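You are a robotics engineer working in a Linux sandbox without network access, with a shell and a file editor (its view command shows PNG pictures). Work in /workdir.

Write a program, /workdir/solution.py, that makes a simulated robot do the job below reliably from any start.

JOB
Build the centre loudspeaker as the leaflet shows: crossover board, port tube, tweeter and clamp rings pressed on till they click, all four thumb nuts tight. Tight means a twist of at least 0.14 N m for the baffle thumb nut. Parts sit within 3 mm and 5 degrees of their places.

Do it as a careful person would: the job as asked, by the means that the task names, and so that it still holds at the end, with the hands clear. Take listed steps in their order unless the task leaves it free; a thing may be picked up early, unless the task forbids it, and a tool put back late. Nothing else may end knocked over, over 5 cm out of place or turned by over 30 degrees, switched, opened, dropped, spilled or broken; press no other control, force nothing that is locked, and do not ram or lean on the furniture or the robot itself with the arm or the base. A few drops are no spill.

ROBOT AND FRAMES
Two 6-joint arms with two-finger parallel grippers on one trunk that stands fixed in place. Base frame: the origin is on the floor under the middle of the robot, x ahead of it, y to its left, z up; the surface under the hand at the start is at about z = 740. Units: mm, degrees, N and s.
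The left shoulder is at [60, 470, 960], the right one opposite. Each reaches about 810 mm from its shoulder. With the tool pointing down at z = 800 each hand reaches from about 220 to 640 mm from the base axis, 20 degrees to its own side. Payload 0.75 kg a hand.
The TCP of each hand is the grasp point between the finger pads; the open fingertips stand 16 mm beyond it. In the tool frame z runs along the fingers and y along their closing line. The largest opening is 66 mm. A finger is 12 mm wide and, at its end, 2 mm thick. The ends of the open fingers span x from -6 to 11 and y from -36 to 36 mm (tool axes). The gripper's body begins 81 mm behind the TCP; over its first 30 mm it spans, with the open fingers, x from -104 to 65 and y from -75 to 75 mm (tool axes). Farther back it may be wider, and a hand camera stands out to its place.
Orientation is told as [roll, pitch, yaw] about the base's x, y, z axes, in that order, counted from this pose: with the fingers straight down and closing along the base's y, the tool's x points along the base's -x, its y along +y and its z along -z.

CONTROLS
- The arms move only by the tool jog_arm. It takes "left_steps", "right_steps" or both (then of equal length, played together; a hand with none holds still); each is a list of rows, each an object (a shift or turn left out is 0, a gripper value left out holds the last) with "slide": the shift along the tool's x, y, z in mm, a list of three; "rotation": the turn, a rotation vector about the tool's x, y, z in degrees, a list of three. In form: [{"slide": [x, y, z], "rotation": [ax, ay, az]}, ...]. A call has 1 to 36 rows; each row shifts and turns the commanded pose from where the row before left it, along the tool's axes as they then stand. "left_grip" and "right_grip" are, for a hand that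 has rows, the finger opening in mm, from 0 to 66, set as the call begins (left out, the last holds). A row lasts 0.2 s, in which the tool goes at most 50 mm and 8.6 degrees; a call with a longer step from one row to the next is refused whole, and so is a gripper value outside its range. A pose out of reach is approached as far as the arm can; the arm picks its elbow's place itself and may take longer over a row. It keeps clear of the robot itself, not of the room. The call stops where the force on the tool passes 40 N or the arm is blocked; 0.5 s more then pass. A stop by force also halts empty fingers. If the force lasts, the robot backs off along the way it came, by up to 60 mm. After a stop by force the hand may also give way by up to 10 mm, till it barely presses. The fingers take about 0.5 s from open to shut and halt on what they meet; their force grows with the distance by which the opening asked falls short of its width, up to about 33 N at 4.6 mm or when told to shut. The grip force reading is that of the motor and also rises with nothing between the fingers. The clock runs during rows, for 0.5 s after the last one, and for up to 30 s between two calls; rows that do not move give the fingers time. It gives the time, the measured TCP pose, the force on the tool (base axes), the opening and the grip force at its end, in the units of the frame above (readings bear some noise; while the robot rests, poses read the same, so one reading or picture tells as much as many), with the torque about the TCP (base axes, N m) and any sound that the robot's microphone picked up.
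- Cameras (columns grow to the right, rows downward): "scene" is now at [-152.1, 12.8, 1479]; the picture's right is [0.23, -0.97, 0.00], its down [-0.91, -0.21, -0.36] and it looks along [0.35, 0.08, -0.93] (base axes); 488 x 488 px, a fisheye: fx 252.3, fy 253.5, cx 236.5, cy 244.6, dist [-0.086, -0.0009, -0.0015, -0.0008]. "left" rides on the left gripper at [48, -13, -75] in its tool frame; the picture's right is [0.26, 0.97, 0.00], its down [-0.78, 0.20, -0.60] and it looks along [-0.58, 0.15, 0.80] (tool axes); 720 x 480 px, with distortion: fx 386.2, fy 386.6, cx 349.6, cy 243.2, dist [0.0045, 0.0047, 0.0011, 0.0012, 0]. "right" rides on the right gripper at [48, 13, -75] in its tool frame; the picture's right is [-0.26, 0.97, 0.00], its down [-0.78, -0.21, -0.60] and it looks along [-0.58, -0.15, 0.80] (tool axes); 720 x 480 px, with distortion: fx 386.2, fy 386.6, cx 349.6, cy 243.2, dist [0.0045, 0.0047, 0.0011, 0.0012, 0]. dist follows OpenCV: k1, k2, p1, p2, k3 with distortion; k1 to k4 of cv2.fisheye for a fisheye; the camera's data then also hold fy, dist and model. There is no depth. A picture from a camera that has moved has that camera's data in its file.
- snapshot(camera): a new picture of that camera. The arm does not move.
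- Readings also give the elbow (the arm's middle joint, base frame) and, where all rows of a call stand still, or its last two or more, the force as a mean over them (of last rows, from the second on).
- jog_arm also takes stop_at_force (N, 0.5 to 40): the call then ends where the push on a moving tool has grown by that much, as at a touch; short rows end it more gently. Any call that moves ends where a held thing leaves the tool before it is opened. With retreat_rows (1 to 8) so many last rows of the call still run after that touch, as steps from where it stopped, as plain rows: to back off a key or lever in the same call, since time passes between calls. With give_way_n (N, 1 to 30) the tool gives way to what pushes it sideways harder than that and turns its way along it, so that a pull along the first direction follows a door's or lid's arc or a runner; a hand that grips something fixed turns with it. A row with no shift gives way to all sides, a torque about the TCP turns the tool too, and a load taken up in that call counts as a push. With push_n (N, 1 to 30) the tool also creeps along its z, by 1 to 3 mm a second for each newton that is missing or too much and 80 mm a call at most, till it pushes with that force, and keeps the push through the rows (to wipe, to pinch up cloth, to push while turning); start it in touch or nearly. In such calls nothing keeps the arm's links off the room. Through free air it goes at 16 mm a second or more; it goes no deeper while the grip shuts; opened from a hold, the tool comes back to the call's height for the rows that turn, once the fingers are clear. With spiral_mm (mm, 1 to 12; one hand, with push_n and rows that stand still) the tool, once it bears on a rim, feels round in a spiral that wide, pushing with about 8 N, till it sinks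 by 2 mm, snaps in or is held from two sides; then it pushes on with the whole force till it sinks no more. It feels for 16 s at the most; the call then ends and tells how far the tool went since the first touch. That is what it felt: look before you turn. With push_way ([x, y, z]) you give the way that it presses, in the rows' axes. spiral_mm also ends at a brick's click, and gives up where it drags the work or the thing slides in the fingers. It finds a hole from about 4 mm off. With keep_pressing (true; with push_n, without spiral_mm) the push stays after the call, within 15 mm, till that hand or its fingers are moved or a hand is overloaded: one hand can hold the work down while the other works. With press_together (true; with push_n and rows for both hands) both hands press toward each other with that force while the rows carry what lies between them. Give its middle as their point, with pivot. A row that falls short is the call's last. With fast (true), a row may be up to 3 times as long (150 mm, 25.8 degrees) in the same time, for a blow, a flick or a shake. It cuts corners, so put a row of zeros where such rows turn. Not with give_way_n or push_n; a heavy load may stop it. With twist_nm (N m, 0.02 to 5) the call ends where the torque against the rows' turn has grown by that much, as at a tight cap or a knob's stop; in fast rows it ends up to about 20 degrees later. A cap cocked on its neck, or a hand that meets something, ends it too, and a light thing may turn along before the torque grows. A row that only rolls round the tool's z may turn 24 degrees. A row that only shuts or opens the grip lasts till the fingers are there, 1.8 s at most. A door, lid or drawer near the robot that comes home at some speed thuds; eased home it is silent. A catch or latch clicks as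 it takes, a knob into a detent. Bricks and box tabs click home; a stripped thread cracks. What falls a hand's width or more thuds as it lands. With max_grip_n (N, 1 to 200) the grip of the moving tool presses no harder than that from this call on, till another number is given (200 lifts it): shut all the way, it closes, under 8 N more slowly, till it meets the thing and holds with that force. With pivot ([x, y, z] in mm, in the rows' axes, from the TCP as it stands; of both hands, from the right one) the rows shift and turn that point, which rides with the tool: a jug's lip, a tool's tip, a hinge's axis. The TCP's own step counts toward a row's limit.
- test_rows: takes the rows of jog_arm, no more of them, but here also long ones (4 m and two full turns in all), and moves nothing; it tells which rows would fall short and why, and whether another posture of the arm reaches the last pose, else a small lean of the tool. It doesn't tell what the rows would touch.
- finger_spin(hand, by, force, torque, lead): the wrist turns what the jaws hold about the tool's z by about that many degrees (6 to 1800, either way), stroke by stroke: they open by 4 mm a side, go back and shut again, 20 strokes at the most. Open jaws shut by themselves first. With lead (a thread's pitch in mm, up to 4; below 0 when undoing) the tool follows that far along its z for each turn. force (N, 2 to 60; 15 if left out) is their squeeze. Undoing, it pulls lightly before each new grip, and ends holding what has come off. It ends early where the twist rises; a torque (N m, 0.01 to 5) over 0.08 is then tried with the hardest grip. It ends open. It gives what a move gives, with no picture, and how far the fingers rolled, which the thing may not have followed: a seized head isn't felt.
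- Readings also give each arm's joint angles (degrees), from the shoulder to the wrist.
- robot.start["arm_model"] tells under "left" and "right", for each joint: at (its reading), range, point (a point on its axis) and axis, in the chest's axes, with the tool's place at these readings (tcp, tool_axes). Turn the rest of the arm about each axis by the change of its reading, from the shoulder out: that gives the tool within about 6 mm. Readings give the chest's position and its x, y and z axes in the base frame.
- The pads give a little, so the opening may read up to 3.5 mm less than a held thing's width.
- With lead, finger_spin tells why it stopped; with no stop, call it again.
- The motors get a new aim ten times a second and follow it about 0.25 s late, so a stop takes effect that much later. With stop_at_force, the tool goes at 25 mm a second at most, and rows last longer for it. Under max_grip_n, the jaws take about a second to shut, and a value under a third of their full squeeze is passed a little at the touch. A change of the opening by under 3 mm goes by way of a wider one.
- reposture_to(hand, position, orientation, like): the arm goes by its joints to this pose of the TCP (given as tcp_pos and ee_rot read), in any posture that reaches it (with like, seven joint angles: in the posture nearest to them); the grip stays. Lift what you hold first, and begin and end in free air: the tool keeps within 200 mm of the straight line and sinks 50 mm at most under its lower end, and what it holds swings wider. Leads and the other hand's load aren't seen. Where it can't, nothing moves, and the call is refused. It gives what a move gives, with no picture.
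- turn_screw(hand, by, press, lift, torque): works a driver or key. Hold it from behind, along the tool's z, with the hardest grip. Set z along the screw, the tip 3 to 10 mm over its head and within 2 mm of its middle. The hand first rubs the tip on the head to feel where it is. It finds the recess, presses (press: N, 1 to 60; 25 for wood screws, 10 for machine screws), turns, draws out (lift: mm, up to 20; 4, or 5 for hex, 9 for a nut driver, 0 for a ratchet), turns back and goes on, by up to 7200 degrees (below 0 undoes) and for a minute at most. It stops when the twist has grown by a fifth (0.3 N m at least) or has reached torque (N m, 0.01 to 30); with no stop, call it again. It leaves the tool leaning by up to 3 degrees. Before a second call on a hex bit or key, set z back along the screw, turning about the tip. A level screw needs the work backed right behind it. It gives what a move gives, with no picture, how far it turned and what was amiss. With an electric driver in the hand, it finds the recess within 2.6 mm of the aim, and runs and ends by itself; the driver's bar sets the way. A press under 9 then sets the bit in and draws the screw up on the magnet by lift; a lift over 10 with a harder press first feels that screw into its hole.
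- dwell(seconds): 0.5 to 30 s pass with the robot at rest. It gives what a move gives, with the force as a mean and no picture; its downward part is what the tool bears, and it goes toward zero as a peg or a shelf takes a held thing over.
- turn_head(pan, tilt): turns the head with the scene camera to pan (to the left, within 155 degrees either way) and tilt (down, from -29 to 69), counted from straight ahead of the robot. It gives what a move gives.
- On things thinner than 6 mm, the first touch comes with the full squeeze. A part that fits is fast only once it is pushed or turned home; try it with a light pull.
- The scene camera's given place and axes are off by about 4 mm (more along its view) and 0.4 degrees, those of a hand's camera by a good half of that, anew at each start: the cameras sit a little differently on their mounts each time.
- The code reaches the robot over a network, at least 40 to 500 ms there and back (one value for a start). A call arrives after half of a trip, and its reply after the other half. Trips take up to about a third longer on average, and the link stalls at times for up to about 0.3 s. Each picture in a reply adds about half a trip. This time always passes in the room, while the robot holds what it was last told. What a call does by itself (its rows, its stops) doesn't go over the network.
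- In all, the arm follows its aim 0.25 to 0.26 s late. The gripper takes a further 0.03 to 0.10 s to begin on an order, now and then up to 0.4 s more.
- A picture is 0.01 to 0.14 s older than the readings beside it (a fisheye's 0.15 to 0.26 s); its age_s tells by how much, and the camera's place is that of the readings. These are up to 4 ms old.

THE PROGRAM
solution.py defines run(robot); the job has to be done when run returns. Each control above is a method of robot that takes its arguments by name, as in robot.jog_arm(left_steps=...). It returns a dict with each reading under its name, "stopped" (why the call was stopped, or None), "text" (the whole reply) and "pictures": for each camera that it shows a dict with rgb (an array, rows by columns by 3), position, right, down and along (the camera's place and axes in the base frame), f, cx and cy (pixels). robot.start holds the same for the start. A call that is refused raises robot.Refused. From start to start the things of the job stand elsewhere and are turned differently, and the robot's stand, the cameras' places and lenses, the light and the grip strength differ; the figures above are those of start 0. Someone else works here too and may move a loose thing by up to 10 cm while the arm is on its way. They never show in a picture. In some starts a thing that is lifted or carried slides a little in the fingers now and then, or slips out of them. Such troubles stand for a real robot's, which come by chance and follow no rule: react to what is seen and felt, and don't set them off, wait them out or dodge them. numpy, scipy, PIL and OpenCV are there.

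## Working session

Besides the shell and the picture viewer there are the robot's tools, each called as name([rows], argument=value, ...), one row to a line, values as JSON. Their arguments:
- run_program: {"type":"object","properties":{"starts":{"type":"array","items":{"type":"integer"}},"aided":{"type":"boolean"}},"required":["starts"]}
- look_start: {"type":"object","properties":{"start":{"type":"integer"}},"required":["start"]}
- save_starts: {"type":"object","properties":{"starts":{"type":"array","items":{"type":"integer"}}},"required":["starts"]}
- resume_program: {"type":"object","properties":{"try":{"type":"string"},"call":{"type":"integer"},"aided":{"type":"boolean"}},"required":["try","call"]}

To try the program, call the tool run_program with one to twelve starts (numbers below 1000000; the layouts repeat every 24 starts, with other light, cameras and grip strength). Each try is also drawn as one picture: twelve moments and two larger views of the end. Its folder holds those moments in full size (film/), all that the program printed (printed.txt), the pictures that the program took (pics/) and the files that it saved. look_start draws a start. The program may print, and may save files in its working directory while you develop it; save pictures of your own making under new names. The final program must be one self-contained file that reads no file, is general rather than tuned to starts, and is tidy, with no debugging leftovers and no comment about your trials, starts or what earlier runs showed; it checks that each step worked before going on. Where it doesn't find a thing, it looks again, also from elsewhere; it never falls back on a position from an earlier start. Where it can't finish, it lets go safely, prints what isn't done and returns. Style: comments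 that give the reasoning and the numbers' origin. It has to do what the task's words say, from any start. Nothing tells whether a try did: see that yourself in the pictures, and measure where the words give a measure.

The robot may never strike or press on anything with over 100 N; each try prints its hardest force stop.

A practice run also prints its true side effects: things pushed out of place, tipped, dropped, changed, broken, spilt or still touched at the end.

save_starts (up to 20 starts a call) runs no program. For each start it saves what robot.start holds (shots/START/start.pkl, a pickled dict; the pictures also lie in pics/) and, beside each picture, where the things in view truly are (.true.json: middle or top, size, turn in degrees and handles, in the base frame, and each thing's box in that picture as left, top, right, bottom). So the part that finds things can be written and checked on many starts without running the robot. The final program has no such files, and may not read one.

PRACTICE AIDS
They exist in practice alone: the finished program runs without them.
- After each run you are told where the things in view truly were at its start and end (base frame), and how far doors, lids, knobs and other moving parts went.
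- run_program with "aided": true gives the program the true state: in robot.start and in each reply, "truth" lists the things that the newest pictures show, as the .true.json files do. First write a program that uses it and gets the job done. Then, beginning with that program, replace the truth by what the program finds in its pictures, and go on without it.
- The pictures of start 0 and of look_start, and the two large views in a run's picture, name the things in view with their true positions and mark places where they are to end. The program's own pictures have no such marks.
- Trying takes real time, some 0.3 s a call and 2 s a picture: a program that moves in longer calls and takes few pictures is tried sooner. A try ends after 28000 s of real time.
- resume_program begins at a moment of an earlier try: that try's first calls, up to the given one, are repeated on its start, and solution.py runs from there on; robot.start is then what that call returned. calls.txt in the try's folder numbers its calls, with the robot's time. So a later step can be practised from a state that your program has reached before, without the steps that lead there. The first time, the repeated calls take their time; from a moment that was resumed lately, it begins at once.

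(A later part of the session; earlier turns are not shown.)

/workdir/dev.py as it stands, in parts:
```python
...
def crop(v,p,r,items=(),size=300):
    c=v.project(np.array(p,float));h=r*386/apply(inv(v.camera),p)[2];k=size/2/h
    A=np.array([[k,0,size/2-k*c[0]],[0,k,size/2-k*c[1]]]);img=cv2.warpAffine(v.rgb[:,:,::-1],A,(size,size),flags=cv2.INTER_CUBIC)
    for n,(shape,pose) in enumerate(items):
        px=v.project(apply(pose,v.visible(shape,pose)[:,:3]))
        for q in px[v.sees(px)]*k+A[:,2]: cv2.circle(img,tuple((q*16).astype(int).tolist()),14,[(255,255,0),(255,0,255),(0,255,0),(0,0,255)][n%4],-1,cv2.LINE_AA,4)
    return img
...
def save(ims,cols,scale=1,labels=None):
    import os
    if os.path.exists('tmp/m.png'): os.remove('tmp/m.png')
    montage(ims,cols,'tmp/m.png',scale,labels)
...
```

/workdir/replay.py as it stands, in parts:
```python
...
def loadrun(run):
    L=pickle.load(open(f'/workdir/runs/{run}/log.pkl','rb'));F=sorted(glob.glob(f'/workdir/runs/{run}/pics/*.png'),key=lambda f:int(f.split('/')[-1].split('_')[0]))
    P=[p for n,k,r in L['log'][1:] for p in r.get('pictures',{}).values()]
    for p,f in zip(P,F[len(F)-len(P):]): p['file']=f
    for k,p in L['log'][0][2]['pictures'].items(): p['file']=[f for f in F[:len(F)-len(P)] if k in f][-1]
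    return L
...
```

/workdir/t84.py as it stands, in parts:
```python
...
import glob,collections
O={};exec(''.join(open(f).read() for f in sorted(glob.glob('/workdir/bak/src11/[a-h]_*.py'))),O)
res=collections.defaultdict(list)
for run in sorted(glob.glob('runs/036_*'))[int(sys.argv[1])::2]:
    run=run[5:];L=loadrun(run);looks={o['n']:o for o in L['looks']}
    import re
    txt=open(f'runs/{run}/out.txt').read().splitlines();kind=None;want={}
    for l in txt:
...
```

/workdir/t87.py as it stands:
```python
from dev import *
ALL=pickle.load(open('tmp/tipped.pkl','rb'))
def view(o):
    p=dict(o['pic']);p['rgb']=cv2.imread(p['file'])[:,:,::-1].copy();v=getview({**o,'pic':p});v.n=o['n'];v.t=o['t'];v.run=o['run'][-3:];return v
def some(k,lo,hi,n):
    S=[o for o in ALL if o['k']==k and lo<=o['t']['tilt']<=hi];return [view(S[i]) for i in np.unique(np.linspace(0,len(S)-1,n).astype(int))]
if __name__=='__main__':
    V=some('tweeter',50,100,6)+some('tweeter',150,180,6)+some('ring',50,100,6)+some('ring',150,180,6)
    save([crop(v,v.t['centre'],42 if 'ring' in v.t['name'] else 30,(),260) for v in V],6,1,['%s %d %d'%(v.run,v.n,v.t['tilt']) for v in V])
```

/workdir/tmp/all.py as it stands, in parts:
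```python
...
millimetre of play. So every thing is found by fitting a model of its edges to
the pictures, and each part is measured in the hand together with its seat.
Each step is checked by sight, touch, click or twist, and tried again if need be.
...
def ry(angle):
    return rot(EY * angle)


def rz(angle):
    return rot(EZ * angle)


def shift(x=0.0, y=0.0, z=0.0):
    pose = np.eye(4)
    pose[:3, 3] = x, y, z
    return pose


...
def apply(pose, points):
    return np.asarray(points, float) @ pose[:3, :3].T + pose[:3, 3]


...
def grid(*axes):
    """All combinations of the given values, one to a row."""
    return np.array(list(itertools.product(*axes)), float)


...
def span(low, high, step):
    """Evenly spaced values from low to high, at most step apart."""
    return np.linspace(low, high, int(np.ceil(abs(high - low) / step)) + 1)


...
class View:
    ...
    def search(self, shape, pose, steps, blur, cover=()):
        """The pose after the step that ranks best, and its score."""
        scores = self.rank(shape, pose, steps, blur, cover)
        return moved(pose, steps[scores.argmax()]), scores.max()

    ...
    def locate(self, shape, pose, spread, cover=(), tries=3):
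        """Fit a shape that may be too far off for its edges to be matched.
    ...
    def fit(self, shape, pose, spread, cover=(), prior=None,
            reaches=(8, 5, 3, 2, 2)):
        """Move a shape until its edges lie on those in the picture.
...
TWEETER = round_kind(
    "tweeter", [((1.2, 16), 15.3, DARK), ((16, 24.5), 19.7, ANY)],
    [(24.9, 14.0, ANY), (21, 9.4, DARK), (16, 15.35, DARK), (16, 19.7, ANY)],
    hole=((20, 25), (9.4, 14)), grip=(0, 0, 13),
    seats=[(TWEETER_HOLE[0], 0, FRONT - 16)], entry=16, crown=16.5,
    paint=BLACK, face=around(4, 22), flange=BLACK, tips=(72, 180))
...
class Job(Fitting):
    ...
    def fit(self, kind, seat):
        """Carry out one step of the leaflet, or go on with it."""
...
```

```bash
cd /workdir && cat src/j_grasps* src/l_handling* src/o_steps* src/z_run*
```

```text
# ----------------------------------------------------------------------------
# Ways to hold a part. Leaning the hand about its closing line adds reach.
# ----------------------------------------------------------------------------

# Beyond about 50 degrees the hand camera or its bracket meets the bench.
LEANS = (0, 10, -10, 20, -20, 30, -30, 38, -38, 44, -44, 50, -50)
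# How far the fingers open beyond the part, the room that they then keep from
# other things, and the cost of having to do with so little.
ROOM_TO_TAKE = ((22, 5.0, 0.0), (13, 3.0, 1.5), (9, 1.0, 5.0))
ROOM_TO_LEAVE = ((9, 4.0, 0.0), (6, 2.0, 1.0), (4, 0.5, 3.0))

Grasp = collections.namedtuple("Grasp", "cost arm tool gap")


def leaning(lean, along=0.0):
    """The tool's pose that has its fingertips at the origin, or along beside it."""
    # A leaning finger reaches deepest with one corner, so that is what counts.
    return ry(lean) @ DOWN @ shift(*-TIP - EX * (np.clip(-lean / 8, -3.3, 3.3) + along))


def upright_grasp(kind, yaw, lean):
    """The tool's pose in the frame of a part that stands upright."""
    # Long parts are taken off centre, to bring their near end into view.
    return shift(*kind.grip) @ rz(yaw) @ leaning(lean, -9 * (kind in (BRACE, PAD)))


def judge(arm, part, tool, rooms, cost, sag=3.0):
    """The grasp with the most room that a tool pose allows, if it allows any.

    Fingers that shut on a tray's rim swing the tray round, so they must pass
    over it even if they are lower than planned by sag.
    """
    for spare, margin, extra in rooms:
        gap = min(part.kind.width + spare, OPEN)
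        if arm.world.clearance(arm.points(tool, gap, margin), (part,), 2) <= 0:
            continue
        # The margin moves the pads outward too, so they are shut by that much more.
        openings = span(max(part.kind.width - 2 * margin - 2, 0), gap, 6)
        shutting = np.vstack([arm.points(tool, each, margin) for each in openings]) - sag * EZ
        shutting = shutting[shutting[:, 2] < TABLE + BAR_TOP + 2]
        if (arm.world.from_kerbs(shutting) > 0.43 * sag).all():
            blind = not arm.preview(tool @ shift(z=-45)).shows(
                apply(tool, [TIP]), arm.world.cover(part))[0]
            # A step that has to be done again is better done in another way.
            repeats = sum(norm(difference(tool, other)) < 25 for other in arm.world.tried)
            return Grasp(cost + extra + 8 * blind + 4 * repeats, arm, tool, gap)
    return None


def grasps(arms, part, pose, rooms, leans=LEANS, sag=3.0):
    """For each way to hold an upright part at a pose, the cheapest grasp.

    The ways are keyed so that a part taken by one can be put down by the
    grasp with the same key at another pose.
    """
    kind, options = part.kind, []
    yaws = (90, 270) if kind.flat_sided else range(0, 360, 15)
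    for arm, yaw, lean in itertools.product(arms, yaws, leans):
        tool = pose @ upright_grasp(kind, yaw, lean)
        if arm.reaches(tool):
            key = arm.side, lean, kind.period and yaw % kind.period
            # Leaning toward the camera's side shows the part too much edge on.
            cost = arm.effort(tool) + abs(lean) / 8 + max(-lean, 0) / 10
            options.append((cost, key, arm, tool))
    best = {}
    for cost, key, arm, tool in sorted(options, key=lambda option: option[0]):
        if key not in best or cost < best[key].cost:
            grasp = judge(arm, part, tool, rooms, cost, sag)
            if grasp and (key not in best or grasp.cost < best[key].cost):
                best[key] = grasp
    return best


def tipped_grasps(arms, part, pose):
    """The grasps that close along the axis about which a part has tipped over."""
    middle = apply(pose, EZ * np.mean(part.shape.cones[-1][1]))  # of its widest drum
    middle[2] = max(middle[2], arms[0].world.ground([middle])[0, 2] + 7)
    found = []
    for arm, yaw, lean in itertools.product(arms, (-90, 90), LEANS):
        tool = (flat_pose(*middle, heading(pose[:, 1]) + yaw) @ ry(lean) @ DOWN
                @ shift(*3 * EZ - TIP))
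        if arm.reaches(tool):
            found.append(judge(arm, part, tool, ROOM_TO_TAKE,
                               arm.effort(tool) + (lean / 20) ** 2))
    return [grasp for grasp in found if grasp]


def best_pair(takes, leaves):
    """The cheapest pair of grasps that hold the part in the same way."""
    return min(((takes[key], leaves[key]) for key in takes if key in leaves),
               key=lambda pair: pair[0].cost + pair[1].cost, default=None)


# ----------------------------------------------------------------------------
# Picking parts up and putting them down on the bench.
# ----------------------------------------------------------------------------


class Handling(Bench):
    def watch(self, arm, part, aside):
        """Bring a loose part's pose up to date from a new picture."""
        def improve(pose, spread, margin):
            fit = view.locate(part.kind.shape, pose, leeway(part.kind, pose, *spread),
                              self.world.cover(part))
            return fit if fit.good(best.share + margin, max(0.9 * best.count, 30)) else best

        view, best = arm.look(), Fit(part.pose)
        # A long part fits fairly well some way along itself too, so the search goes on.
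        for spread in (aside, 9, 4):
            if not best.good(0.9):
                best = improve(best.pose if best.good() else part.pose, (spread, 0.4), 0.03)
        for lean in (0, *BRACE.tips) if part.kind is BRACE else ():  # the play in its holder
            best = improve(levelled(best.pose) @ ry(lean), (5, 0.4), 0.05)
        if not best.good(0.72):  # it may have come to lie on the edge of something
            fit = improve(best.pose, (aside, 3, 5), 0.12)
            if fit.pose[2, 3] > best.pose[2, 3] - 0.5 or not best.good():
                best = fit
        # The farther it seems to have gone, the more of its edges must show.
        jump = norm(difference(best.pose, part.pose)[:5])
        print('  watch %.2f' % best.share, best.count, difference(best.pose, part.pose).round(1)[[0, 1, 2, 5]], N())  #DBG
        if not best.good(min(0.5 + jump / 60, 0.75)) or jump > 35:
            raise Lost(part, "is no longer where it lay")
        part.pose = best.pose

    def grab(self, part, grasp):
        """Shut the fingers on a part, looking at it on the way."""
        arm = self.use(grasp.arm)
        hold = inv(grasp.tool) @ part.pose
        self.world.tried.append(grasp.tool)
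        arm.travel(arm.backed(grasp.tool, 60 + 20 * self.in_cabinet(part)), grip=OPEN)
        self.watch(arm, part, 3)
        arm.grip(grasp.gap)
        arm.glide(arm.backed(part.pose @ inv(hold), 26))
        self.watch(arm, part, 1)
        tool, part.origin = part.pose @ inv(hold), part.pose
        if arm.creep(tool, (15, 5, 2), -tool[:3, 2]):
            arm.glide(tool, push=0)
            if arm.miss(tool)[2] > 2.5:  # the shoulder has slipped too far
                arm.glide(tool)
        print('  pick', part.name, arm.side, 'lean', round(180 - tilt_of(tool)), 'gap', grasp.gap, 'miss', arm.miss(tool).round(1)[:3], N())  #DBG
        self.views = []
        if norm(arm.miss(tool)[:3]) < 4.5:
            arm.grip(0)
        if not -5.5 < arm.gap - part.kind.width < 3.5:  # the pads give by up to 3.5 mm
            self.let_go(arm, grasp.gap)
            if part.missed:
                raise Lost(part, "is not where it seems to be")
            part.missed = True
            raise Trouble(f"the fingers did not get the {part.name}")
        # The fingers centre the part between them; the rest of the miss stays.
        slip = apply(inv(arm.pose()), apply(tool, TIP)) - TIP
        arm.load, arm.hold = part, shift(slip[0], 0, slip[2]) @ hold

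    def in_cabinet(self, part):
        return self.cabinet.outside(part.middle) < 0

    def pick(self, part, grasp):
        """Take a part and lift it."""
        arm = grasp.arm
        self.grab(part, grasp)
        arm.glide(arm.raised(arm.pose(), 35 + 45 * self.in_cabinet(part)), 6)
        self.check_hold(arm, fresh=True)

    def check_hold(self, arm, fresh=False):
        """See how the part sits in the fingers now, and return the picture.

        Edges behind it can mislead, so unless a fresh measure is asked for,
        the old one stands while it fits about as well.
        """
        part, view = arm.load, arm.look()
        tool = arm.pose()
        pose = tool @ arm.hold
        best = old = view.fit(part.kind.shape, pose, np.full(6, 0.03), reaches=(2, 2))
        # It slides along the pads, and turns most easily about the closing line.
        carry = lever(pose[:3, 3] - apply(tool, TIP)) @ both_axes(tool)
        # The brace is seen edge on, and the pads tell its plane better than the picture.
        play = 0.25 if part.kind is BRACE else 1.0
        for scale in (1, 3, 7):
            slide, rock = 1.2 * scale ** 0.7, play * scale ** 0.5
            spread = covariance((slide, play / 2, slide, 0.8 * rock, 2.0 * scale, rock))
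            fit = view.locate(part.kind.shape, pose, carry @ spread @ carry.T)
            if fit.good(best.share + (-0.05 if fresh and best is old else 0.15), 20):
                best = fit
            if best.good(0.6, 20):
                break
        print('  hold %.2f %.2f' % (old.share, best.share), best.count, 'gap', arm.gap, difference(inv(tool) @ best.pose, arm.hold).round(1) if best is not old else '', N())  #DBG
        if not best.good(0.35, 15):
            raise Askew(f"the {part.name} sits askew in the fingers")
        if best is not old:
            part.pose, arm.hold = best.pose, inv(tool) @ best.pose
        return view

    def let_go(self, arm, gap, back=30):
        """Open the fingers and draw them back."""
        arm.load = None
        arm.grip(gap)
        arm.glide(arm.backed(arm.pose(), back), 6)

    def put_down(self, arm, pose, gap):
        """Set the held part down on the bench."""
        part = arm.load
        arm.travel(shift(z=25) @ pose @ inv(arm.hold))
        with contextlib.suppress(Askew):
            self.check_hold(arm)
        tool = pose @ inv(arm.hold)
        arm.creep(tool, (8, 3))
        arm.glide(shift(z=-2) @ tool, 2, push=0)
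        self.let_go(arm, gap)
        part.pose = pose

    def room_for(self, part, stance, places):
        """How far a part in a stance would be from all else, at some places."""
        hull = cv2.convexHull(np.float32(apply(stance, part.shape.samples[:, :3])[:, :2]))[:, 0]
        hull = (hull[::len(hull) // 12 + 1] if part.kind.period
                else np.array(around(norm(hull).max(), 0, 30))[:, :2])
        outline = placed(places, np.vstack([hull, (hull + np.roll(hull, 1, 0)) / 2, hull / 3]))
        room = np.minimum(self.world.inboard(outline) - 15,
                          self.world.from_kerbs(outline + 7 * EZ) + 5)
        for thing in self.world.things:
            if thing in self.world.trays:
                inside = np.sign(thing.outside(self.world.ground(places)))[:, None]
                room = np.minimum(room, inside * thing.outside(outline) + 6)
            elif thing is not part:
                room = np.minimum(room, thing.outside(outline) - thing.shape.bounds[1][2] / 8)
        return room.min(1)

    def spots(self, part, stance, sides, wish):
        """Free places for a part that some arms reach, the best first.

        wish gives the cost of places for what is to come after.
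        """
        low, high = sorted(tray.pose[1, 3] for tray in self.world.trays)
        places = grid(span(240, 660, 10), span(low - 100, high + 100, 10),
                      range(0, 180, 15) if part.kind.period else [0])
        points = self.world.ground(places)
        room = batched(functools.partial(self.room_for, part, stance), places)
        if self.world.fitted(BAFFLE) and part.kind in (NUT, TUBE):
            # Small parts can change hands on the baffle, between its openings.
            ledges = apply(self.cabinet.pose, grid((-80, -12, 40), (-37, 37), [FRONT]))
            points, places = np.vstack([points, ledges]), np.vstack([places, ledges * (1, 1, 0)])
            room = np.r_[room, np.full(len(ledges), 13)]
        apart = distances(points)[[side in sides for side in SIDES]].min(0)
        cost = (lean_for(apart) / 8 + wish(points) - np.minimum(room, 30) / 12
                + norm(points - part.middle) / 200)
        tried = []
        for n in np.argsort(cost)[room[np.argsort(cost)] > 12]:
            if all(norm(places[n] - other) > 28 for other in tried):
                tried.append(places[n])
                yield flat_pose(*points[n], places[n, 2])
            if len(tried) == 40:
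                return

    def landings(self, part, takes, wish, stance=np.eye(4)):
        """Ways to put a part down in a stance: the take, its pose and the opening."""
        sides = {take.arm.side for take in takes}
        for spot in self.spots(part, stance, sides, wish) if takes else ():
            options = []
            for take, turn in itertools.product(
                    takes, range(0, 360, 180 if part.kind.period else 20)):
                pose = spot @ rz(turn) @ stance
                tool = pose @ inv(part.pose) @ take.tool
                lean = 180 - tilt_of(tool)
                if lean < max(LEANS) + 3 and take.arm.reaches(tool):
                    options.append((take.cost + take.arm.effort(tool) + (lean / 20) ** 2,
                                    take, pose, tool))
            for _, take, pose, tool in sorted(options, key=lambda option: option[0]):
                leave = judge(take.arm, part, tool, ROOM_TO_LEAVE[:2], 0)
                if leave:
                    yield take, pose, leave.gap
                    if tilt_of(stance) < 25:
                        break

    def carry(self, part, ways):
        """Move a part in the first of some ways; False if there is none."""
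        for take, pose, gap in ways:
            print('carry', part.name, part.middle.round(), round(tilt_of(part.pose)), '->', pose[:3, 3].round(), round(tilt_of(pose)), N())  #DBG
            self.pick(part, take)
            self.put_down(take.arm, pose, gap)
            return True
        return False

    def takes(self, part):
        """The grasps for carrying a part; higher up beside a tray's rim or in a nest."""
        if not part.upright:
            return tipped_grasps(self.arms, part, part.pose) if part.kind.tips else []
        for higher, sag in ((0, 3), (3.5, 3), (5, 0)):
            found = grasps(self.arms, part, shift(z=higher) @ part.pose, ROOM_TO_TAKE, sag=sag)
            if found:
                break
        return list(found.values())

    def move_aside(self, part, wish, useful=lambda pose: True):
        """Carry a part to a better place; False if there is no way.

        One that has tipped over is stood up on the way, or else turned so
        that the next move can do it.
        """
        if part.upright:
            return self.carry(part, (way for way in self.landings(part, self.takes(part), wish)
                                     if useful(way[1])))
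        # Let go within 12 degrees of a stance, a part falls into it by itself.
        # One that is upside down can be tipped toward any side, and falls
        # from its wide end onto that side from twice as far.
        tip = tilt_of(part.pose)
        shorts, spins = ((0, 12, 24), [30] * 12) if tip > 160 else ((0, 12), [0])
        for stance, short, spin in itertools.product((0, *part.kind.tips), shorts, spins):
            if not -5 < tip - stance - short < 2 * max(LEANS):
                continue
            part.pose = part.pose @ rz(spin)
            ways = self.landings(part, self.takes(part), wish, lying(part.kind, stance + short))
            if self.carry(part, (way for way in ways
                                 if not stance or self.can_turn_on(part, way[1]))):
                part.pose = (part.pose @ inv(lying(part.kind, stance + short))
                             @ lying(part.kind, stance))
                return True
        return False

    def can_turn_on(self, part, pose):
        """Whether a tipped part could be taken from well toward its top."""
        return any(tilt_of(inv(pose) @ grasp.tool @ DOWN) < tilt_of(pose) - 36
                   for grasp in tipped_grasps(self.arms, part, pose))

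    def can_pull(self, part, hand, pull):
        """Whether the points of a hand and a part have room to slide some way."""
        outline = apply(part.pose, part.shape.samples[:, :3]) + 2 * EZ
        swept = np.vstack([np.vstack([hand, outline]) + share * pull
                           for share in np.linspace(0.15, 1, 7)])
        return (self.world.clearance(swept, (part,)) > 0
                and self.world.inboard(outline + pull).min() > 20)

    def fetch(self, part):
        """Drag a part in from the end of the reach, pinched short of its middle."""
        arm = self.arms[distances(part.middle).argmin()]
        out = heading(part.middle - shoulder(arm.side))
        # A round part is squeezed out unless the pads' corners get to its middle.
        for short in (0, 2.5, 5):
            pose = shift(*apply(rz(out), (-short, 0, 2))) @ part.pose
            takes = (grasps([arm], part, pose, ROOM_TO_TAKE, range(-60, 62, 2)).values()
                     if part.upright else tipped_grasps([arm], part, pose))
            for far, take, turn in itertools.product(
                    (70, 45, 25), sorted(takes, key=lambda take: take.cost), (0, 30, -30)):
                pull = -far * rz(out + turn)[:3, 0]
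                if self.can_pull(part, arm.points(take.tool, take.gap), pull):
                    print('fetch', part.name, part.middle.round(), pull.round(), short, N())  #DBG
                    self.grab(part, take)
                    arm.creep(shift(z=2) @ arm.pose(), np.linspace(0.2, 1, 5), pull)
                    self.let_go(arm, take.gap)
                    part.pose = shift(*pull) @ part.origin
                    return True
        return False

    def rake(self, part):
        """Pull a part that no hand can close on toward the robot, from behind."""
        foot = self.world.ground([part.middle])[0]
        outline = apply(part.pose, part.shape.samples[:, :3])
        gap, options = min(part.kind.size / 2, 30), []
        for arm, turn, lean, yaw, far in itertools.product(
                self.arms, span(-80, 80, 20), span(0, 42, 7), (0, 180), (90, 60, 35)):
            out = heading(foot - shoulder(arm.side))
            way = rz(out + turn)[:3, 0]
            behind = ((outline - foot) @ (way + EZ * np.tan(np.radians(lean)))).max() + 12
            tool = (flat_pose(*foot + behind * way + 5 * EZ, out + turn + yaw)
                    @ leaning(lean if yaw else -lean))
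            if arm.reaches(tool):
                options.append((lean / 2 - far * np.cos(np.radians(turn)), arm, tool, -far * way))
        for _, arm, tool, pull in sorted(options, key=lambda option: option[0]):
            hand = arm.points(tool, gap, 3.0)
            if self.world.clearance(hand) > 0 and self.can_pull(part, hand, pull):
                print('rake', part.name, part.middle.round(), pull.round(), round(180 - tilt_of(tool)), N())  #DBG
                seen = inv(part.pose) @ tool
                self.use(arm).travel(arm.backed(tool, 75), grip=OPEN)
                self.watch(arm, part, 3)
                tool = part.pose @ seen
                arm.glide(shift(z=part.kind.top + 10) @ tool, grip=gap)
                arm.creep(tool, (8, 2, 0))
                arm.creep(tool, np.linspace(0.2, 1, 5), pull)
                arm.glide(shift(*-unit(pull) * 8) @ arm.pose())
                arm.glide(arm.raised(arm.pose(), part.kind.top + 20))
                part.pose = shift(*pull - 8 * unit(pull)) @ part.pose
                self.find_again(part)
                return True
        return False

    def unblock(self, part):
        """Move away a neighbour that keeps the hands from a part."""
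        if self.takes(part):
            return False
        others = [other for other in self.world.loose() if other is not part]
        with self.world.supposing(less=others):
            takes = self.takes(part)
        for take in sorted(takes, key=lambda take: take.cost)[:3]:
            hand = take.arm.points(take.tool, take.gap, 3.0)
            for other in others:
                if other.distance(hand) <= 0 and self.move_aside(other, away_from(hand[::20])):
                    return True
        return False

    def free_hands(self):
        """Put down whatever a hand still holds."""
        for arm in self.arms:
            part = arm.load
            if part:
                held = [Grasp(0, arm, arm.pose(), OPEN)]
                for _, pose, gap in itertools.chain(*(
                        self.landings(part, held, near(arm.side), lying(part.kind, tip))
                        for tip in (0, *part.kind.tips))):
                    self.put_down(arm, pose, gap)
                    break
                else:
                    self.put_down(arm, part.origin, part.kind.width + 6)


def lean_for(distance):
    """About how far a hand must lean to reach that far from its shoulder."""
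    return np.maximum(distance - (REACH - 30), 0) / np.radians(HAND)


def near(side):
    """A wish for places where that arm can take a part with its hand upright."""
    return lambda points: lean_for(norm((points - shoulder(side))[:, :2])) / 4


def away_from(avoided):
    """A wish for places at least 80 mm from some points."""
    return lambda points: np.maximum(
        80 - norm((points[:, None] - avoided)[..., :2]).min(1), 0)


# ----------------------------------------------------------------------------
# The whole job.
# ----------------------------------------------------------------------------


def persist(job, step, *arguments, tries=9):
    """Carry out a step, putting right what goes wrong and trying again."""
    trouble, job.world.tried = None, []
    for _ in range(tries):
        try:
            if isinstance(trouble, Lost):
                job.find_again(trouble.part)
            job.free_hands()
            return step(*arguments)
        except Trouble as error:
            trouble = error
            print(f"Trying again: {trouble}.")
            print('  at', N())  #DBG
    raise Stuck(trouble)


def prepare(job):
    """Get to know the bench, and set the cabinet within reach."""
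    for step in (job.calibrate, job.find_parts, job.draw_near):
        persist(job, step)
        checkpoint(job, step.__name__);step == job.find_parts and report(job)  #DBG


def build(job, steps):
    """Work through a list of steps, striking off each one that is done."""
    while steps:
        kind = steps[0][0];print('STEP', kind.name, N())  #DBG
        persist(job, job.fit, *steps[0])
        del steps[0]
        rel(job, kind.name.split()[-1] if kind is not BAFFLE else 'front');checkpoint(job, kind.name.split()[-1] + str(len(job.world.fitted(kind))))  #DBG


def run(robot):
    job = Job(robot)
    steps = [(kind, seat) for kind in KINDS for seat in kind.seats]
    try:
        prepare(job)
        build(job, steps)
        print("The loudspeaker is built.")
    except (Stuck, robot.Refused) as error:
        print(f"Stopped: {error}. Not done: {', '.join(kind.name for kind, _ in steps)}.")
    with contextlib.suppress(Trouble, robot.Refused):
        job.free_hands()
    with contextlib.suppress(Trouble, robot.Refused):
        job.use(None)
```

```bash
cd /workdir && cat src/n_job*
```

```text
# ----------------------------------------------------------------------------
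# Fitting the parts.
# ----------------------------------------------------------------------------

# Where to try for a hole, in turn. The parts have about 1 mm of play.
PROBES = [(0, 0, 0)] * 2 + around(1.2, 0, 90) + around(2.2, 0)
THREAD = 6.0  # how far above its seat a nut meets the thread, whose pitch is 1 mm


def drop(kind):
    """How far a part goes into the baffle by itself, the fingertips staying over it."""
    tips = kind.seats[0][2, 3] + kind.grip[2]
    return FRONT + 3 - tips if kind in (TWEETER, TUBE, WOOFER) else 0.0


class Fitting(Workplace):
    def leaves(self, part, seat):
        """The grasps that can bring a part to a seat."""
        # The fingers thicken upward, so next to a wall a pad must go in aslant.
        # Its low edge then comes down 3.5 mm short of the rib on that side.
        slants = (10, -10, 13, -13, 16, -16, 19, -19) if part.kind is PAD else (0,)
        spared = drop(part.kind)
        for slant in slants:
            pose = self.cabinet.pose @ seat @ motion(
                np.r_[-2 * np.sign(slant), 0, abs(slant) / 3 + spared, 0, slant, 0], 3.3 * EZ)
            found = grasps(self.arms, part, pose, ROOM_TO_LEAVE, LEANS[:7])
            if found:
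                break
        return {key: grasp._replace(tool=shift(z=-spared) @ grasp.tool)
                for key, grasp in found.items()}

    def choose(self, kind, seat):
        """A part for a seat, and the grasps to take it and to leave it there.

        Parts that no one hand can both take and leave are first moved.
        """
        for attempt in range(9):
            parts = self.world.loose(kind)
            if not parts:
                self.find_parts()
                parts = self.world.loose(kind)
            if not parts:
                raise Stuck(f"a {kind.name} is nowhere to be seen")
            parts = list(filter(self.in_cabinet, parts)) or parts
            leaves = self.leaves(parts[0], seat)
            if not leaves:
                raise Stuck(f"no hand reaches the place of the {kind.name}")
            # A hand at the end of its reach cannot make good a slip, so such
            # grasps are kept for when moving the part has not helped.
            best = min(leaves.values(), key=lambda grasp: grasp.cost)
            leaves = {key: grasp for key, grasp in leaves.items()
                      if grasp.cost < best.cost + 5 + attempt ** 2}

            def pair(part, pose):
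                return best_pair(grasps(self.arms, part, pose, ROOM_TO_TAKE, LEANS[:7]), leaves)

            def within_reach(part, pose):
                return grasps({leave.arm for leave in leaves.values()}, part, pose, ROOM_TO_TAKE)

            pairs = [(part, pair(part, part.pose)) for part in parts if part.upright]
            pairs = [(part, *both) for part, both in pairs if both]
            if pairs:
                return min(pairs, key=lambda found: found[1].cost + found[2].cost)
            wish = near(best.arm.side)
            parts.sort(key=lambda part: tilt_of(part.pose) + wish(part.middle[None])[0])
            remedies = (lambda part: self.move_aside(part, wish, functools.partial(pair, part)),
                        lambda part: not within_reach(part, part.pose) and self.move_aside(
                            part, wish, functools.partial(within_reach, part)),
                        self.unblock, lambda part: self.move_aside(part, wish),
                        self.rake, self.fetch)
            if not any(remedy(part) for remedy in remedies for part in parts) and attempt > 3:
                break
        raise Stuck(f"no hand gets the {kind.name} to its place")

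    def over(self, arm, seat, height=0.0):
        """The tool's pose that holds its load at a height over a seat."""
        return shift(z=height) @ self.cabinet.pose @ seat @ inv(arm.hold)

    def offset(self, arm, seat):
        """The step from a seat to the load, in the cabinet's axes."""
        return difference(inv(self.cabinet.pose) @ arm.pose() @ arm.hold, seat)

    def look_at_both(self, arm, seat, fresh=False):
        """Measure the load and the cabinet, and see that they can be brought together."""
        part = arm.load
        self.find_cabinet(self.check_hold(arm, fresh))
        tool = self.over(arm, seat, 7)
        if (not arm.reaches(tool, 10)
                or self.world.clearance(arm.points(tool, arm.gap), (part,)) < -2):
            raise Trouble(f"the {part.name} has turned too far in the fingers")

    def stage(self, arm, seat):
        """Bring the load over the cabinet, and measure how it is held."""
        kind = arm.load.kind
        height = max(kind.entry + 22, STUD_TOP + 15 - seat[2, 3])
        # A little toward the camera, the dark hole is not behind the part's end.
        arm.travel(arm.raised(self.over(arm, seat, height) @ shift(15 * (kind is TUBE)), 0))
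        self.look_at_both(arm, seat, fresh=True)

    def line_up(self, arm, seat):
        """Bring the load to just over the rim of its seat."""
        entry = arm.load.kind.entry
        arm.glide(self.over(arm, seat, entry + 9), 5)
        self.look_at_both(arm, seat)
        for height in (6, 4, 3, 2.5, 2.5):
            arm.glide(self.over(arm, seat, entry + height))
            if height < 5 and norm(self.offset(arm, seat)[:2]) < 0.7:
                break
        print('  over', height, self.offset(arm, seat).round(1))  #DBG

    def lower(self, arm, seat, height):
        """Let the load down toward a height over its seat; how much higher it stays."""
        arm.glide(self.over(arm, seat, height), 3, push=0, rest=1)
        print('  lower', round(height, 1), self.offset(arm, seat).round(1), arm.force.round(), N())  #DBG
        return self.offset(arm, seat)[2] - height

    def descend(self, arm, seat):
        """Let the load down through the rim; False if it catches on the way."""
        kind = arm.load.kind
        rest = THREAD - 0.5 if kind is NUT else drop(kind)
        if kind in (BOARD, RING):
            # These have least play, and sit firmly enough to be rubbed round.
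            self.lower(arm, seat, kind.entry - 6)
            if self.offset(arm, seat)[2] > 0.6 * kind.entry and not arm.clicked:
                arm.jog([], rest=2, push_n=7, spiral_mm=3,
                        push_way=list(-forward(arm.side, arm.joints)[2, :3]))
                arm.relax()
                print('  feel', self.offset(arm, seat).round(1), arm.force.round(), N())  #DBG
            return arm.clicked or self.offset(arm, seat)[2] < 0.6 * kind.entry
        # The first steps are short, lest a part that has caught turn in the fingers.
        # Later on, rubbing alone holds it back by up to 4 mm.
        for depth, lag in ((7, 3.5), (13, 3.5), (27, 7), (42, 7), (57, 7)):
            height = kind.entry - depth
            if height > rest + 5 and self.lower(arm, seat, height) > lag:
                return False
        self.lower(arm, seat, rest - 1.5)
        if kind is NUT and self.offset(arm, seat)[2] < rest + 3:
            # It might as well have tipped and gone down beside the stud.
            self.look_at_both(arm, seat)
            print('  on stud', self.offset(arm, seat).round(1))  #DBG
            if norm(self.offset(arm, seat)[:2]) > 4.5 or tilt_of(arm.load.pose) > 10:
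                return False
        return arm.clicked or self.offset(arm, seat)[2] < rest + 3

    def touch(self, arm, part, gap, turn=0):
        """Set the fingertips on a part's top; how much higher it is than believed."""
        top = apply(part.pose, (*part.kind.grip[:2], part.kind.top))
        tool = levelled(part.pose) @ inv(arm.hold)
        tool = rz(turn * np.sign(arm.roll_left(-1) - arm.roll_left())) @ tool
        lowest = min(BLADE[:2, 0], key=lambda corner: tool[2, :3] @ corner)
        point = TIP + (lowest - TIP) * min((180 - tilt_of(tool)) / 10, 1)
        tool = shift(*top - apply(tool, point)) @ tool
        if norm(arm.miss(tool)[:2]) > 45:
            self.use(arm).travel(arm.backed(tool, 80))
        arm.glide(shift(z=20) @ tool, grip=gap)
        arm.creep(tool, (9, 5, 3))
        arm.glide(shift(z=-3) @ tool, 2, push=0, rest=1)
        print('  touch', (-arm.miss(tool)[:3]).round(1), arm.force.round(), N())  #DBG
        return -arm.miss(tool)[2]

    def bed_in(self, arm, pad, aim, gap):
        """Push a pad that was let go aslant up to its rib, till it feels flat."""
        tool = self.over(arm, aim, 0.5)
        way = np.sign(aim[0, 2]) * self.cabinet.pose[:3, 0]
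        for beyond in np.add((4.5, 7, 10), (gap - PAD.width) / 2):
            arm.glide(tool, 6)
            arm.creep(tool, (beyond - 2, beyond, beyond, 0), way)
            arm.glide(arm.backed(tool, 35), 6)
            # A pad that still lies on a rib is 5 mm higher under one finger.
            high = self.touch(arm, pad, 22) > 2
            arm.glide(arm.backed(tool, 35), 6)
            arm.glide(arm.backed(tool, 80), grip=gap)
            if not high:
                return
        raise Trouble("the felt pad does not lie flat")

    def press(self, arm, most):
        """Press straight down, ever harder, until it has clicked."""
        if not arm.clicked:
            for force in span(4, most, 4):
                reply = arm.follow([arm.joints], push=force, rest=2)
                print('  press', force, apply(inv(self.cabinet.pose) @ arm.pose(), TIP).round(1), arm.force.round(), arm.gap)  #DBG
                if arm.clicked or reply["stopped"]:
                    break
            arm.follow([arm.joints], push=0)
        return arm.clicked

    def press_home(self, arm, part):
        """Press on the top of a part that lies in its seat until it clicks."""
        for turn in (0, 25, -25):
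            self.touch(arm, part, 2 * part.kind.crown - 2, turn)
            self.press(arm, 18)
            arm.glide(arm.backed(arm.pose(), 35), 6)
            if arm.clicked:
                return
        raise Trouble(f"the {part.name} does not click")

    def inspect(self, arm, part, seat, proud=0.0):
        """See that a part that was let go lies in its seat, or up to proud above."""
        def views():
            yield arm.look()
            yield from self.look_closely(apply(part.pose, EZ * kind.top), min(kind.size, 90), 3)

        kind, best = part.kind, Fit(part.pose)
        part.seat, part.pose = None, self.cabinet.pose @ seat
        arm.grip(OPEN)
        for view in views():
            self.find_cabinet(view)
            part.pose = self.cabinet.pose @ seat
            for spread in ((1, 1.5, 1), (1.5, 5, 4), (5, 3, 3)):
                fit = view.locate(kind.shape, part.pose, leeway(kind, seat, *spread),
                                  self.world.cover(part, *self.world.things * (kind is BAFFLE)))
                miss = difference(inv(self.cabinet.pose) @ fit.pose, seat)
                print('  seen %.2f' % fit.share, fit.count, miss.round(1), N())  #DBG
                # The task allows 3 mm and 5 degrees, and a seat leaves less play than
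                # that. So a part that has missed it shows by lying high or aslant.
                if (fit.good(max(best.share - 0.05, 0.66), 12) and miss[2] < 2.2 + proud
                        and norm(miss[3:]) < 3.5 + proud and norm(miss[:2]) < 5):
                    part.pose = fit.pose if miss[2] > 2.2 else part.pose
                    return
                best = fit if fit.good(best.share, 12) else best
        if best.good(0.66, 12):
            part.pose = best.pose
            raise Trouble(f"the {part.name} did not go all the way in")
        if not (kind.crown and arm.clicked):  # the click is proof enough
            raise Lost(part, "is not to be seen in its place")

    def insert(self, kind, seat):
        """Take a part of a kind and put it into a seat; returns the part."""
        part, take, leave = self.choose(kind, seat)
        arm = self.use(take.arm)
        aim = inv(self.cabinet.pose) @ leave.tool @ inv(take.tool) @ part.pose
        if kind is BAFFLE:
            # Once it is in the hand, it hides the cabinet from that hand.
            arm.travel(arm.raised(leave.tool, 60), grip=OPEN)
            self.find_cabinet(arm.look())
        self.pick(part, take)
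        self.world.tried.append(leave.tool)
        arm.clicked = False
        for n, aside in enumerate(PROBES):
            if n % 4 == 0:
                self.stage(arm, aim)
            self.line_up(arm, shift(*aside) @ aim)
            if self.descend(arm, shift(*aside) @ aim):
                break
            arm.glide(shift(z=kind.entry + 4 - self.offset(arm, aim)[2]) @ arm.pose(), 4)
        else:
            raise Trouble(f"the {kind.name} does not go in")
        seat = seat @ rz(heading(aim[:, 1]) - 90)
        self.let_go(arm, leave.gap,
                    0 if kind is PAD else max(45, STUD_TOP + 5 - seat[2, 3] - kind.grip[2]))
        part.pose = self.cabinet.pose @ seat
        if kind is PAD:
            self.bed_in(arm, part, aim, leave.gap)
        if kind.crown and not arm.clicked:
            self.inspect(arm, part, shift(z=0.7) @ seat, proud=8)
            self.press_home(arm, part)
        if kind is NUT:
            seat = shift(z=THREAD) @ seat
        self.inspect(arm, part, seat)
        part.seat = seat
        return part


# ----------------------------------------------------------------------------
# Running the nuts down and tightening them.
# ----------------------------------------------------------------------------

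ROUND_NUT = NUT.width + 12  # an opening with which the fingers turn clear of a nut


def tight(twists):
    """Whether some readings prove the 0.14 N m asked for.

    The wrist's friction adds up to 0.05 to each, and noise 0.04 to a few.
    """
    return sum(np.greater(twists, 0.23)) >= 2 or sum(np.greater(twists, 0.19)) >= 8


def slack(nut):
    """How far a nut on its stud still is from the baffle."""
    return max(nut.seat[2, 3] - FRONT, 0.0)


def free_run(nut):
    """By how many degrees a nut can surely be turned before it meets the baffle.

    Its height is seen to within a turn; its count of turns can only be too high.
    """
    return 360 * max(THREAD - 0.4 - nut.turns, slack(nut) - 1)


class Job(Fitting):
    def at_nut(self, arm, nut, height):
        """The upright tool, rolled as it is, its tips at a height over the baffle."""
        return (flat_pose(*apply(self.cabinet.pose, (*nut.seat[:2, 3], FRONT + height)),
                          heading((arm.pose() @ DOWN)[:, 0])) @ DOWN @ shift(*-TIP))

    def find_nut(self, arm, nut):
        """See how high a nut is on its stud, and correct the cabinet's place by it."""
        view = arm.look()
        aside = 0.3 if self.find_cabinet(view) else 1.5
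        for scale in (1, 3):
            fit = view.locate(NUT.shape, nut.pose,
                              leeway(NUT, nut.pose, scale * aside, scale / 2))
            miss = difference(fit.pose, nut.pose)
            print('  nut %.2f' % fit.share, fit.count, round(slack(nut), 1), miss[:3].round(1), N())  #DBG
            if fit.good(0.55, 15):
                nut.seat = shift(z=miss[2]) @ nut.seat
                self.move_cabinet(shift(*miss[:2]) @ self.cabinet.pose)
                return True
        return False

    def roll_back(self, arm, nut, angle, height):
        """Open the fingers, turn them back for a new stroke and set them round a nut."""
        arm.grip(ROUND_NUT)
        # The hand sinks a little as it rolls; its tips must not sweep the baffle.
        if arm.miss(self.at_nut(arm, nut, 4))[2] > 0:
            arm.glide(self.at_nut(arm, nut, 9))
        arm.roll(-angle)
        if not self.find_nut(arm, nut):
            raise Lost(self.cabinet, "has slid away")
        if norm(arm.miss(self.at_nut(arm, nut, 0))[:2]) > 6:
            raise Trouble("the thumb nut is not between the fingers")
        tool = self.at_nut(arm, nut, height + 0.7 * slack(nut))
        for _ in range(3):
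            if norm(arm.miss(tool)[:2]) > 0.9 or abs(arm.miss(tool)[2]) > 1.7:
                arm.glide(tool)

    def spin(self, arm, nut):
        """Give a free nut up to a turn.

        It must stop short of the baffle: pads that slip round a nut walk it
        out of the fingers, and the whole cabinet with it.
        """
        self.roll_back(arm, nut, arm.roll_left(-1), 6)
        # A squeeze of about 6 N turns a free nut, and lets it sink in the fingers.
        arm.grip(NUT.width - 2)
        room = arm.roll_left()
        arm.roll(np.clip(free_run(nut), 0, room), twist_nm=0.08)
        turns = (room - arm.roll_left()) / 360
        nut.turns += turns
        nut.seat = shift(z=-min(turns, slack(nut))) @ nut.seat
        self.move_cabinet(self.cabinet.pose)

    def tighten(self, arm, nut):
        """Turn a nut on with the full grip, feeling the twist after each step."""
        self.roll_back(arm, nut, 200 * (arm.roll_left() < 100), 3.5)
        arm.grip(0)
        left, step = min(arm.roll_left(), 190), 7
        while left > 0 and not tight(nut.twists) and arm.gap > NUT.width - 3:
            arm.roll(step)
            nut.twists.append(arm.twist)
            left, step = left - step, 7
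            # A weak grip rides over the knurl every 30 degrees. Short steps
            # catch the peaks of the twist; after two, it takes a new hold.
            if arm.twist > 0.13:
                left, step = min(left, 60), 3
        print('  twists', np.round(nut.twists[-24:], 2), arm.gap, N(), len(nut.twists))  #DBG
        arm.grip(ROUND_NUT)

    def screw_down(self, nut):
        """Run a nut down its stud and make it tight."""
        place = apply(nut.pose, EZ * 36)
        arm = self.use(self.arms[distances(place).argmin()])
        yaw = heading(place - shoulder(arm.side)) + self.dice.uniform(-90, 90) * (nut.turns > 0)
        arm.travel(flat_pose(*place, yaw) @ DOWN @ shift(z=-TIP[2]), grip=OPEN)
        if not self.find_nut(arm, nut):
            if nut.turns > 0:
                raise Lost(self.cabinet, "has slid away")
            seat = nut.seat
            self.inspect(arm, nut, seat, proud=THREAD)
            nut.seat = seat
            raise Trouble("the thumb nut is hard to make out")
        arm.glide(self.at_nut(arm, nut, 24))
        for stroke in range(30):
            if free_run(nut) > 50 and stroke < 12 and nut.turns < THREAD + 3:
                self.spin(arm, nut)
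            else:
                self.tighten(arm, nut)
            if tight(nut.twists):
                arm.glide(arm.backed(arm.pose(), 40), 6)
                arm.grip(OPEN)
                if self.find_nut(arm, nut) and slack(nut) < 2:
                    return
                nut.twists = []
                break
        raise Trouble("a thumb nut does not get tight")

    def fit(self, kind, seat):
        """Carry out one step of the leaflet, or go on with it."""
        self.keep_station()
        begun = [part for part in self.world.fitted(kind)
                 if norm((part.seat - seat)[:2, 3]) < 1]
        part = begun[0] if begun else self.insert(kind, seat)
        if kind is NUT:
            self.screw_down(part)
```

```bash
cd /workdir && cat > t90.py <<'E'
from t87 import *
import collections,os
O={};exec(''.join(open(f).read() for f in sorted(glob.glob('/workdir/bak/src11/[a-h]_*.py'))),O)
def upright(name):
    out=[]
    for run in sorted(glob.glob('runs/036_*')):
        run=run[5:];L=loadrun(run);looks={o['n']:o for o in L['looks']}
        kind=None;want={}
        for l in open(f'runs/{run}/out.txt').read().splitlines():
            if l.startswith('STEP'): kind=l.split()[-2]==name
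            if kind and l.split()[:1] and l.split()[0] in('watch','hold','seen'): want[int(l.split()[-1])]=l.split()[0]
        for n,what in want.items():
            F=[f for f in L['fits'] if f[0]==n and len(f[1]) and np.ptp(f[1].astype(float),axis=0).max()<330 and f[4][2,3]>742]
            if F and n in looks:
                o=dict(looks[n]);o['pic']=L['log'][n][2]['pictures'][o['side']];o.update(t=None,run=run,what=what,P=max(F,key=lambda f:f[2])[4]);out.append(o)
    return out
def start(v,K,sh):
    t=v.t;steps=np.c_[grid(span(-9,9,1.5),span(-9,9,1.5)),np.zeros((169,4))]
    C=sorted((v.search(sh,shift(*t['centre'])@rz(y)@ry(t['tilt'])@shift(z=-K.top/2),steps,1.3) for y in range(0,360 if 2<t['tilt']<178 else 1,10)),key=lambda c:-c[1])
    return max((v.locate(sh,P,(1.5,1.5,.7,1,1,4)) for P,_ in C[:4]),key=lambda f:f.share).pose
if __name__=='__main__':
    U=upright('tweeter');pickle.dump(U,open('tmp/uptw.pkl','wb'))
    U=[o for o in U if view(o).fit(O['TWEETER'].shape,o['P'],(1,1,1,1,1,.01),reaches=(3,2,2)).share>.45]
    S=[o for o in U if o['what']=='hold'][::12]+[o for o in U if o['what']=='seen'][::6]+[o for o in U if o['what']=='watch'][::5]
    ims=[];lab=[]
    for o in S:
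        v=view(o);s=(1,1,1,1,1,.01)
        for sh in (O['TWEETER'].shape,TWEETER.shape):
            f=v.fit(sh,o['P'],s,reaches=(3,2,2));ims.append(crop(v,apply(o['P'],(0,0,16)),27,[(sh,f.pose)],300));lab.append('%s %d %s %.2f'%(v.run,v.n,o['what'],f.share))
    save(ims,6,1,lab)
E
export OMP_NUM_THREADS=1; python3 t90.py
```

```text
(no output)
```

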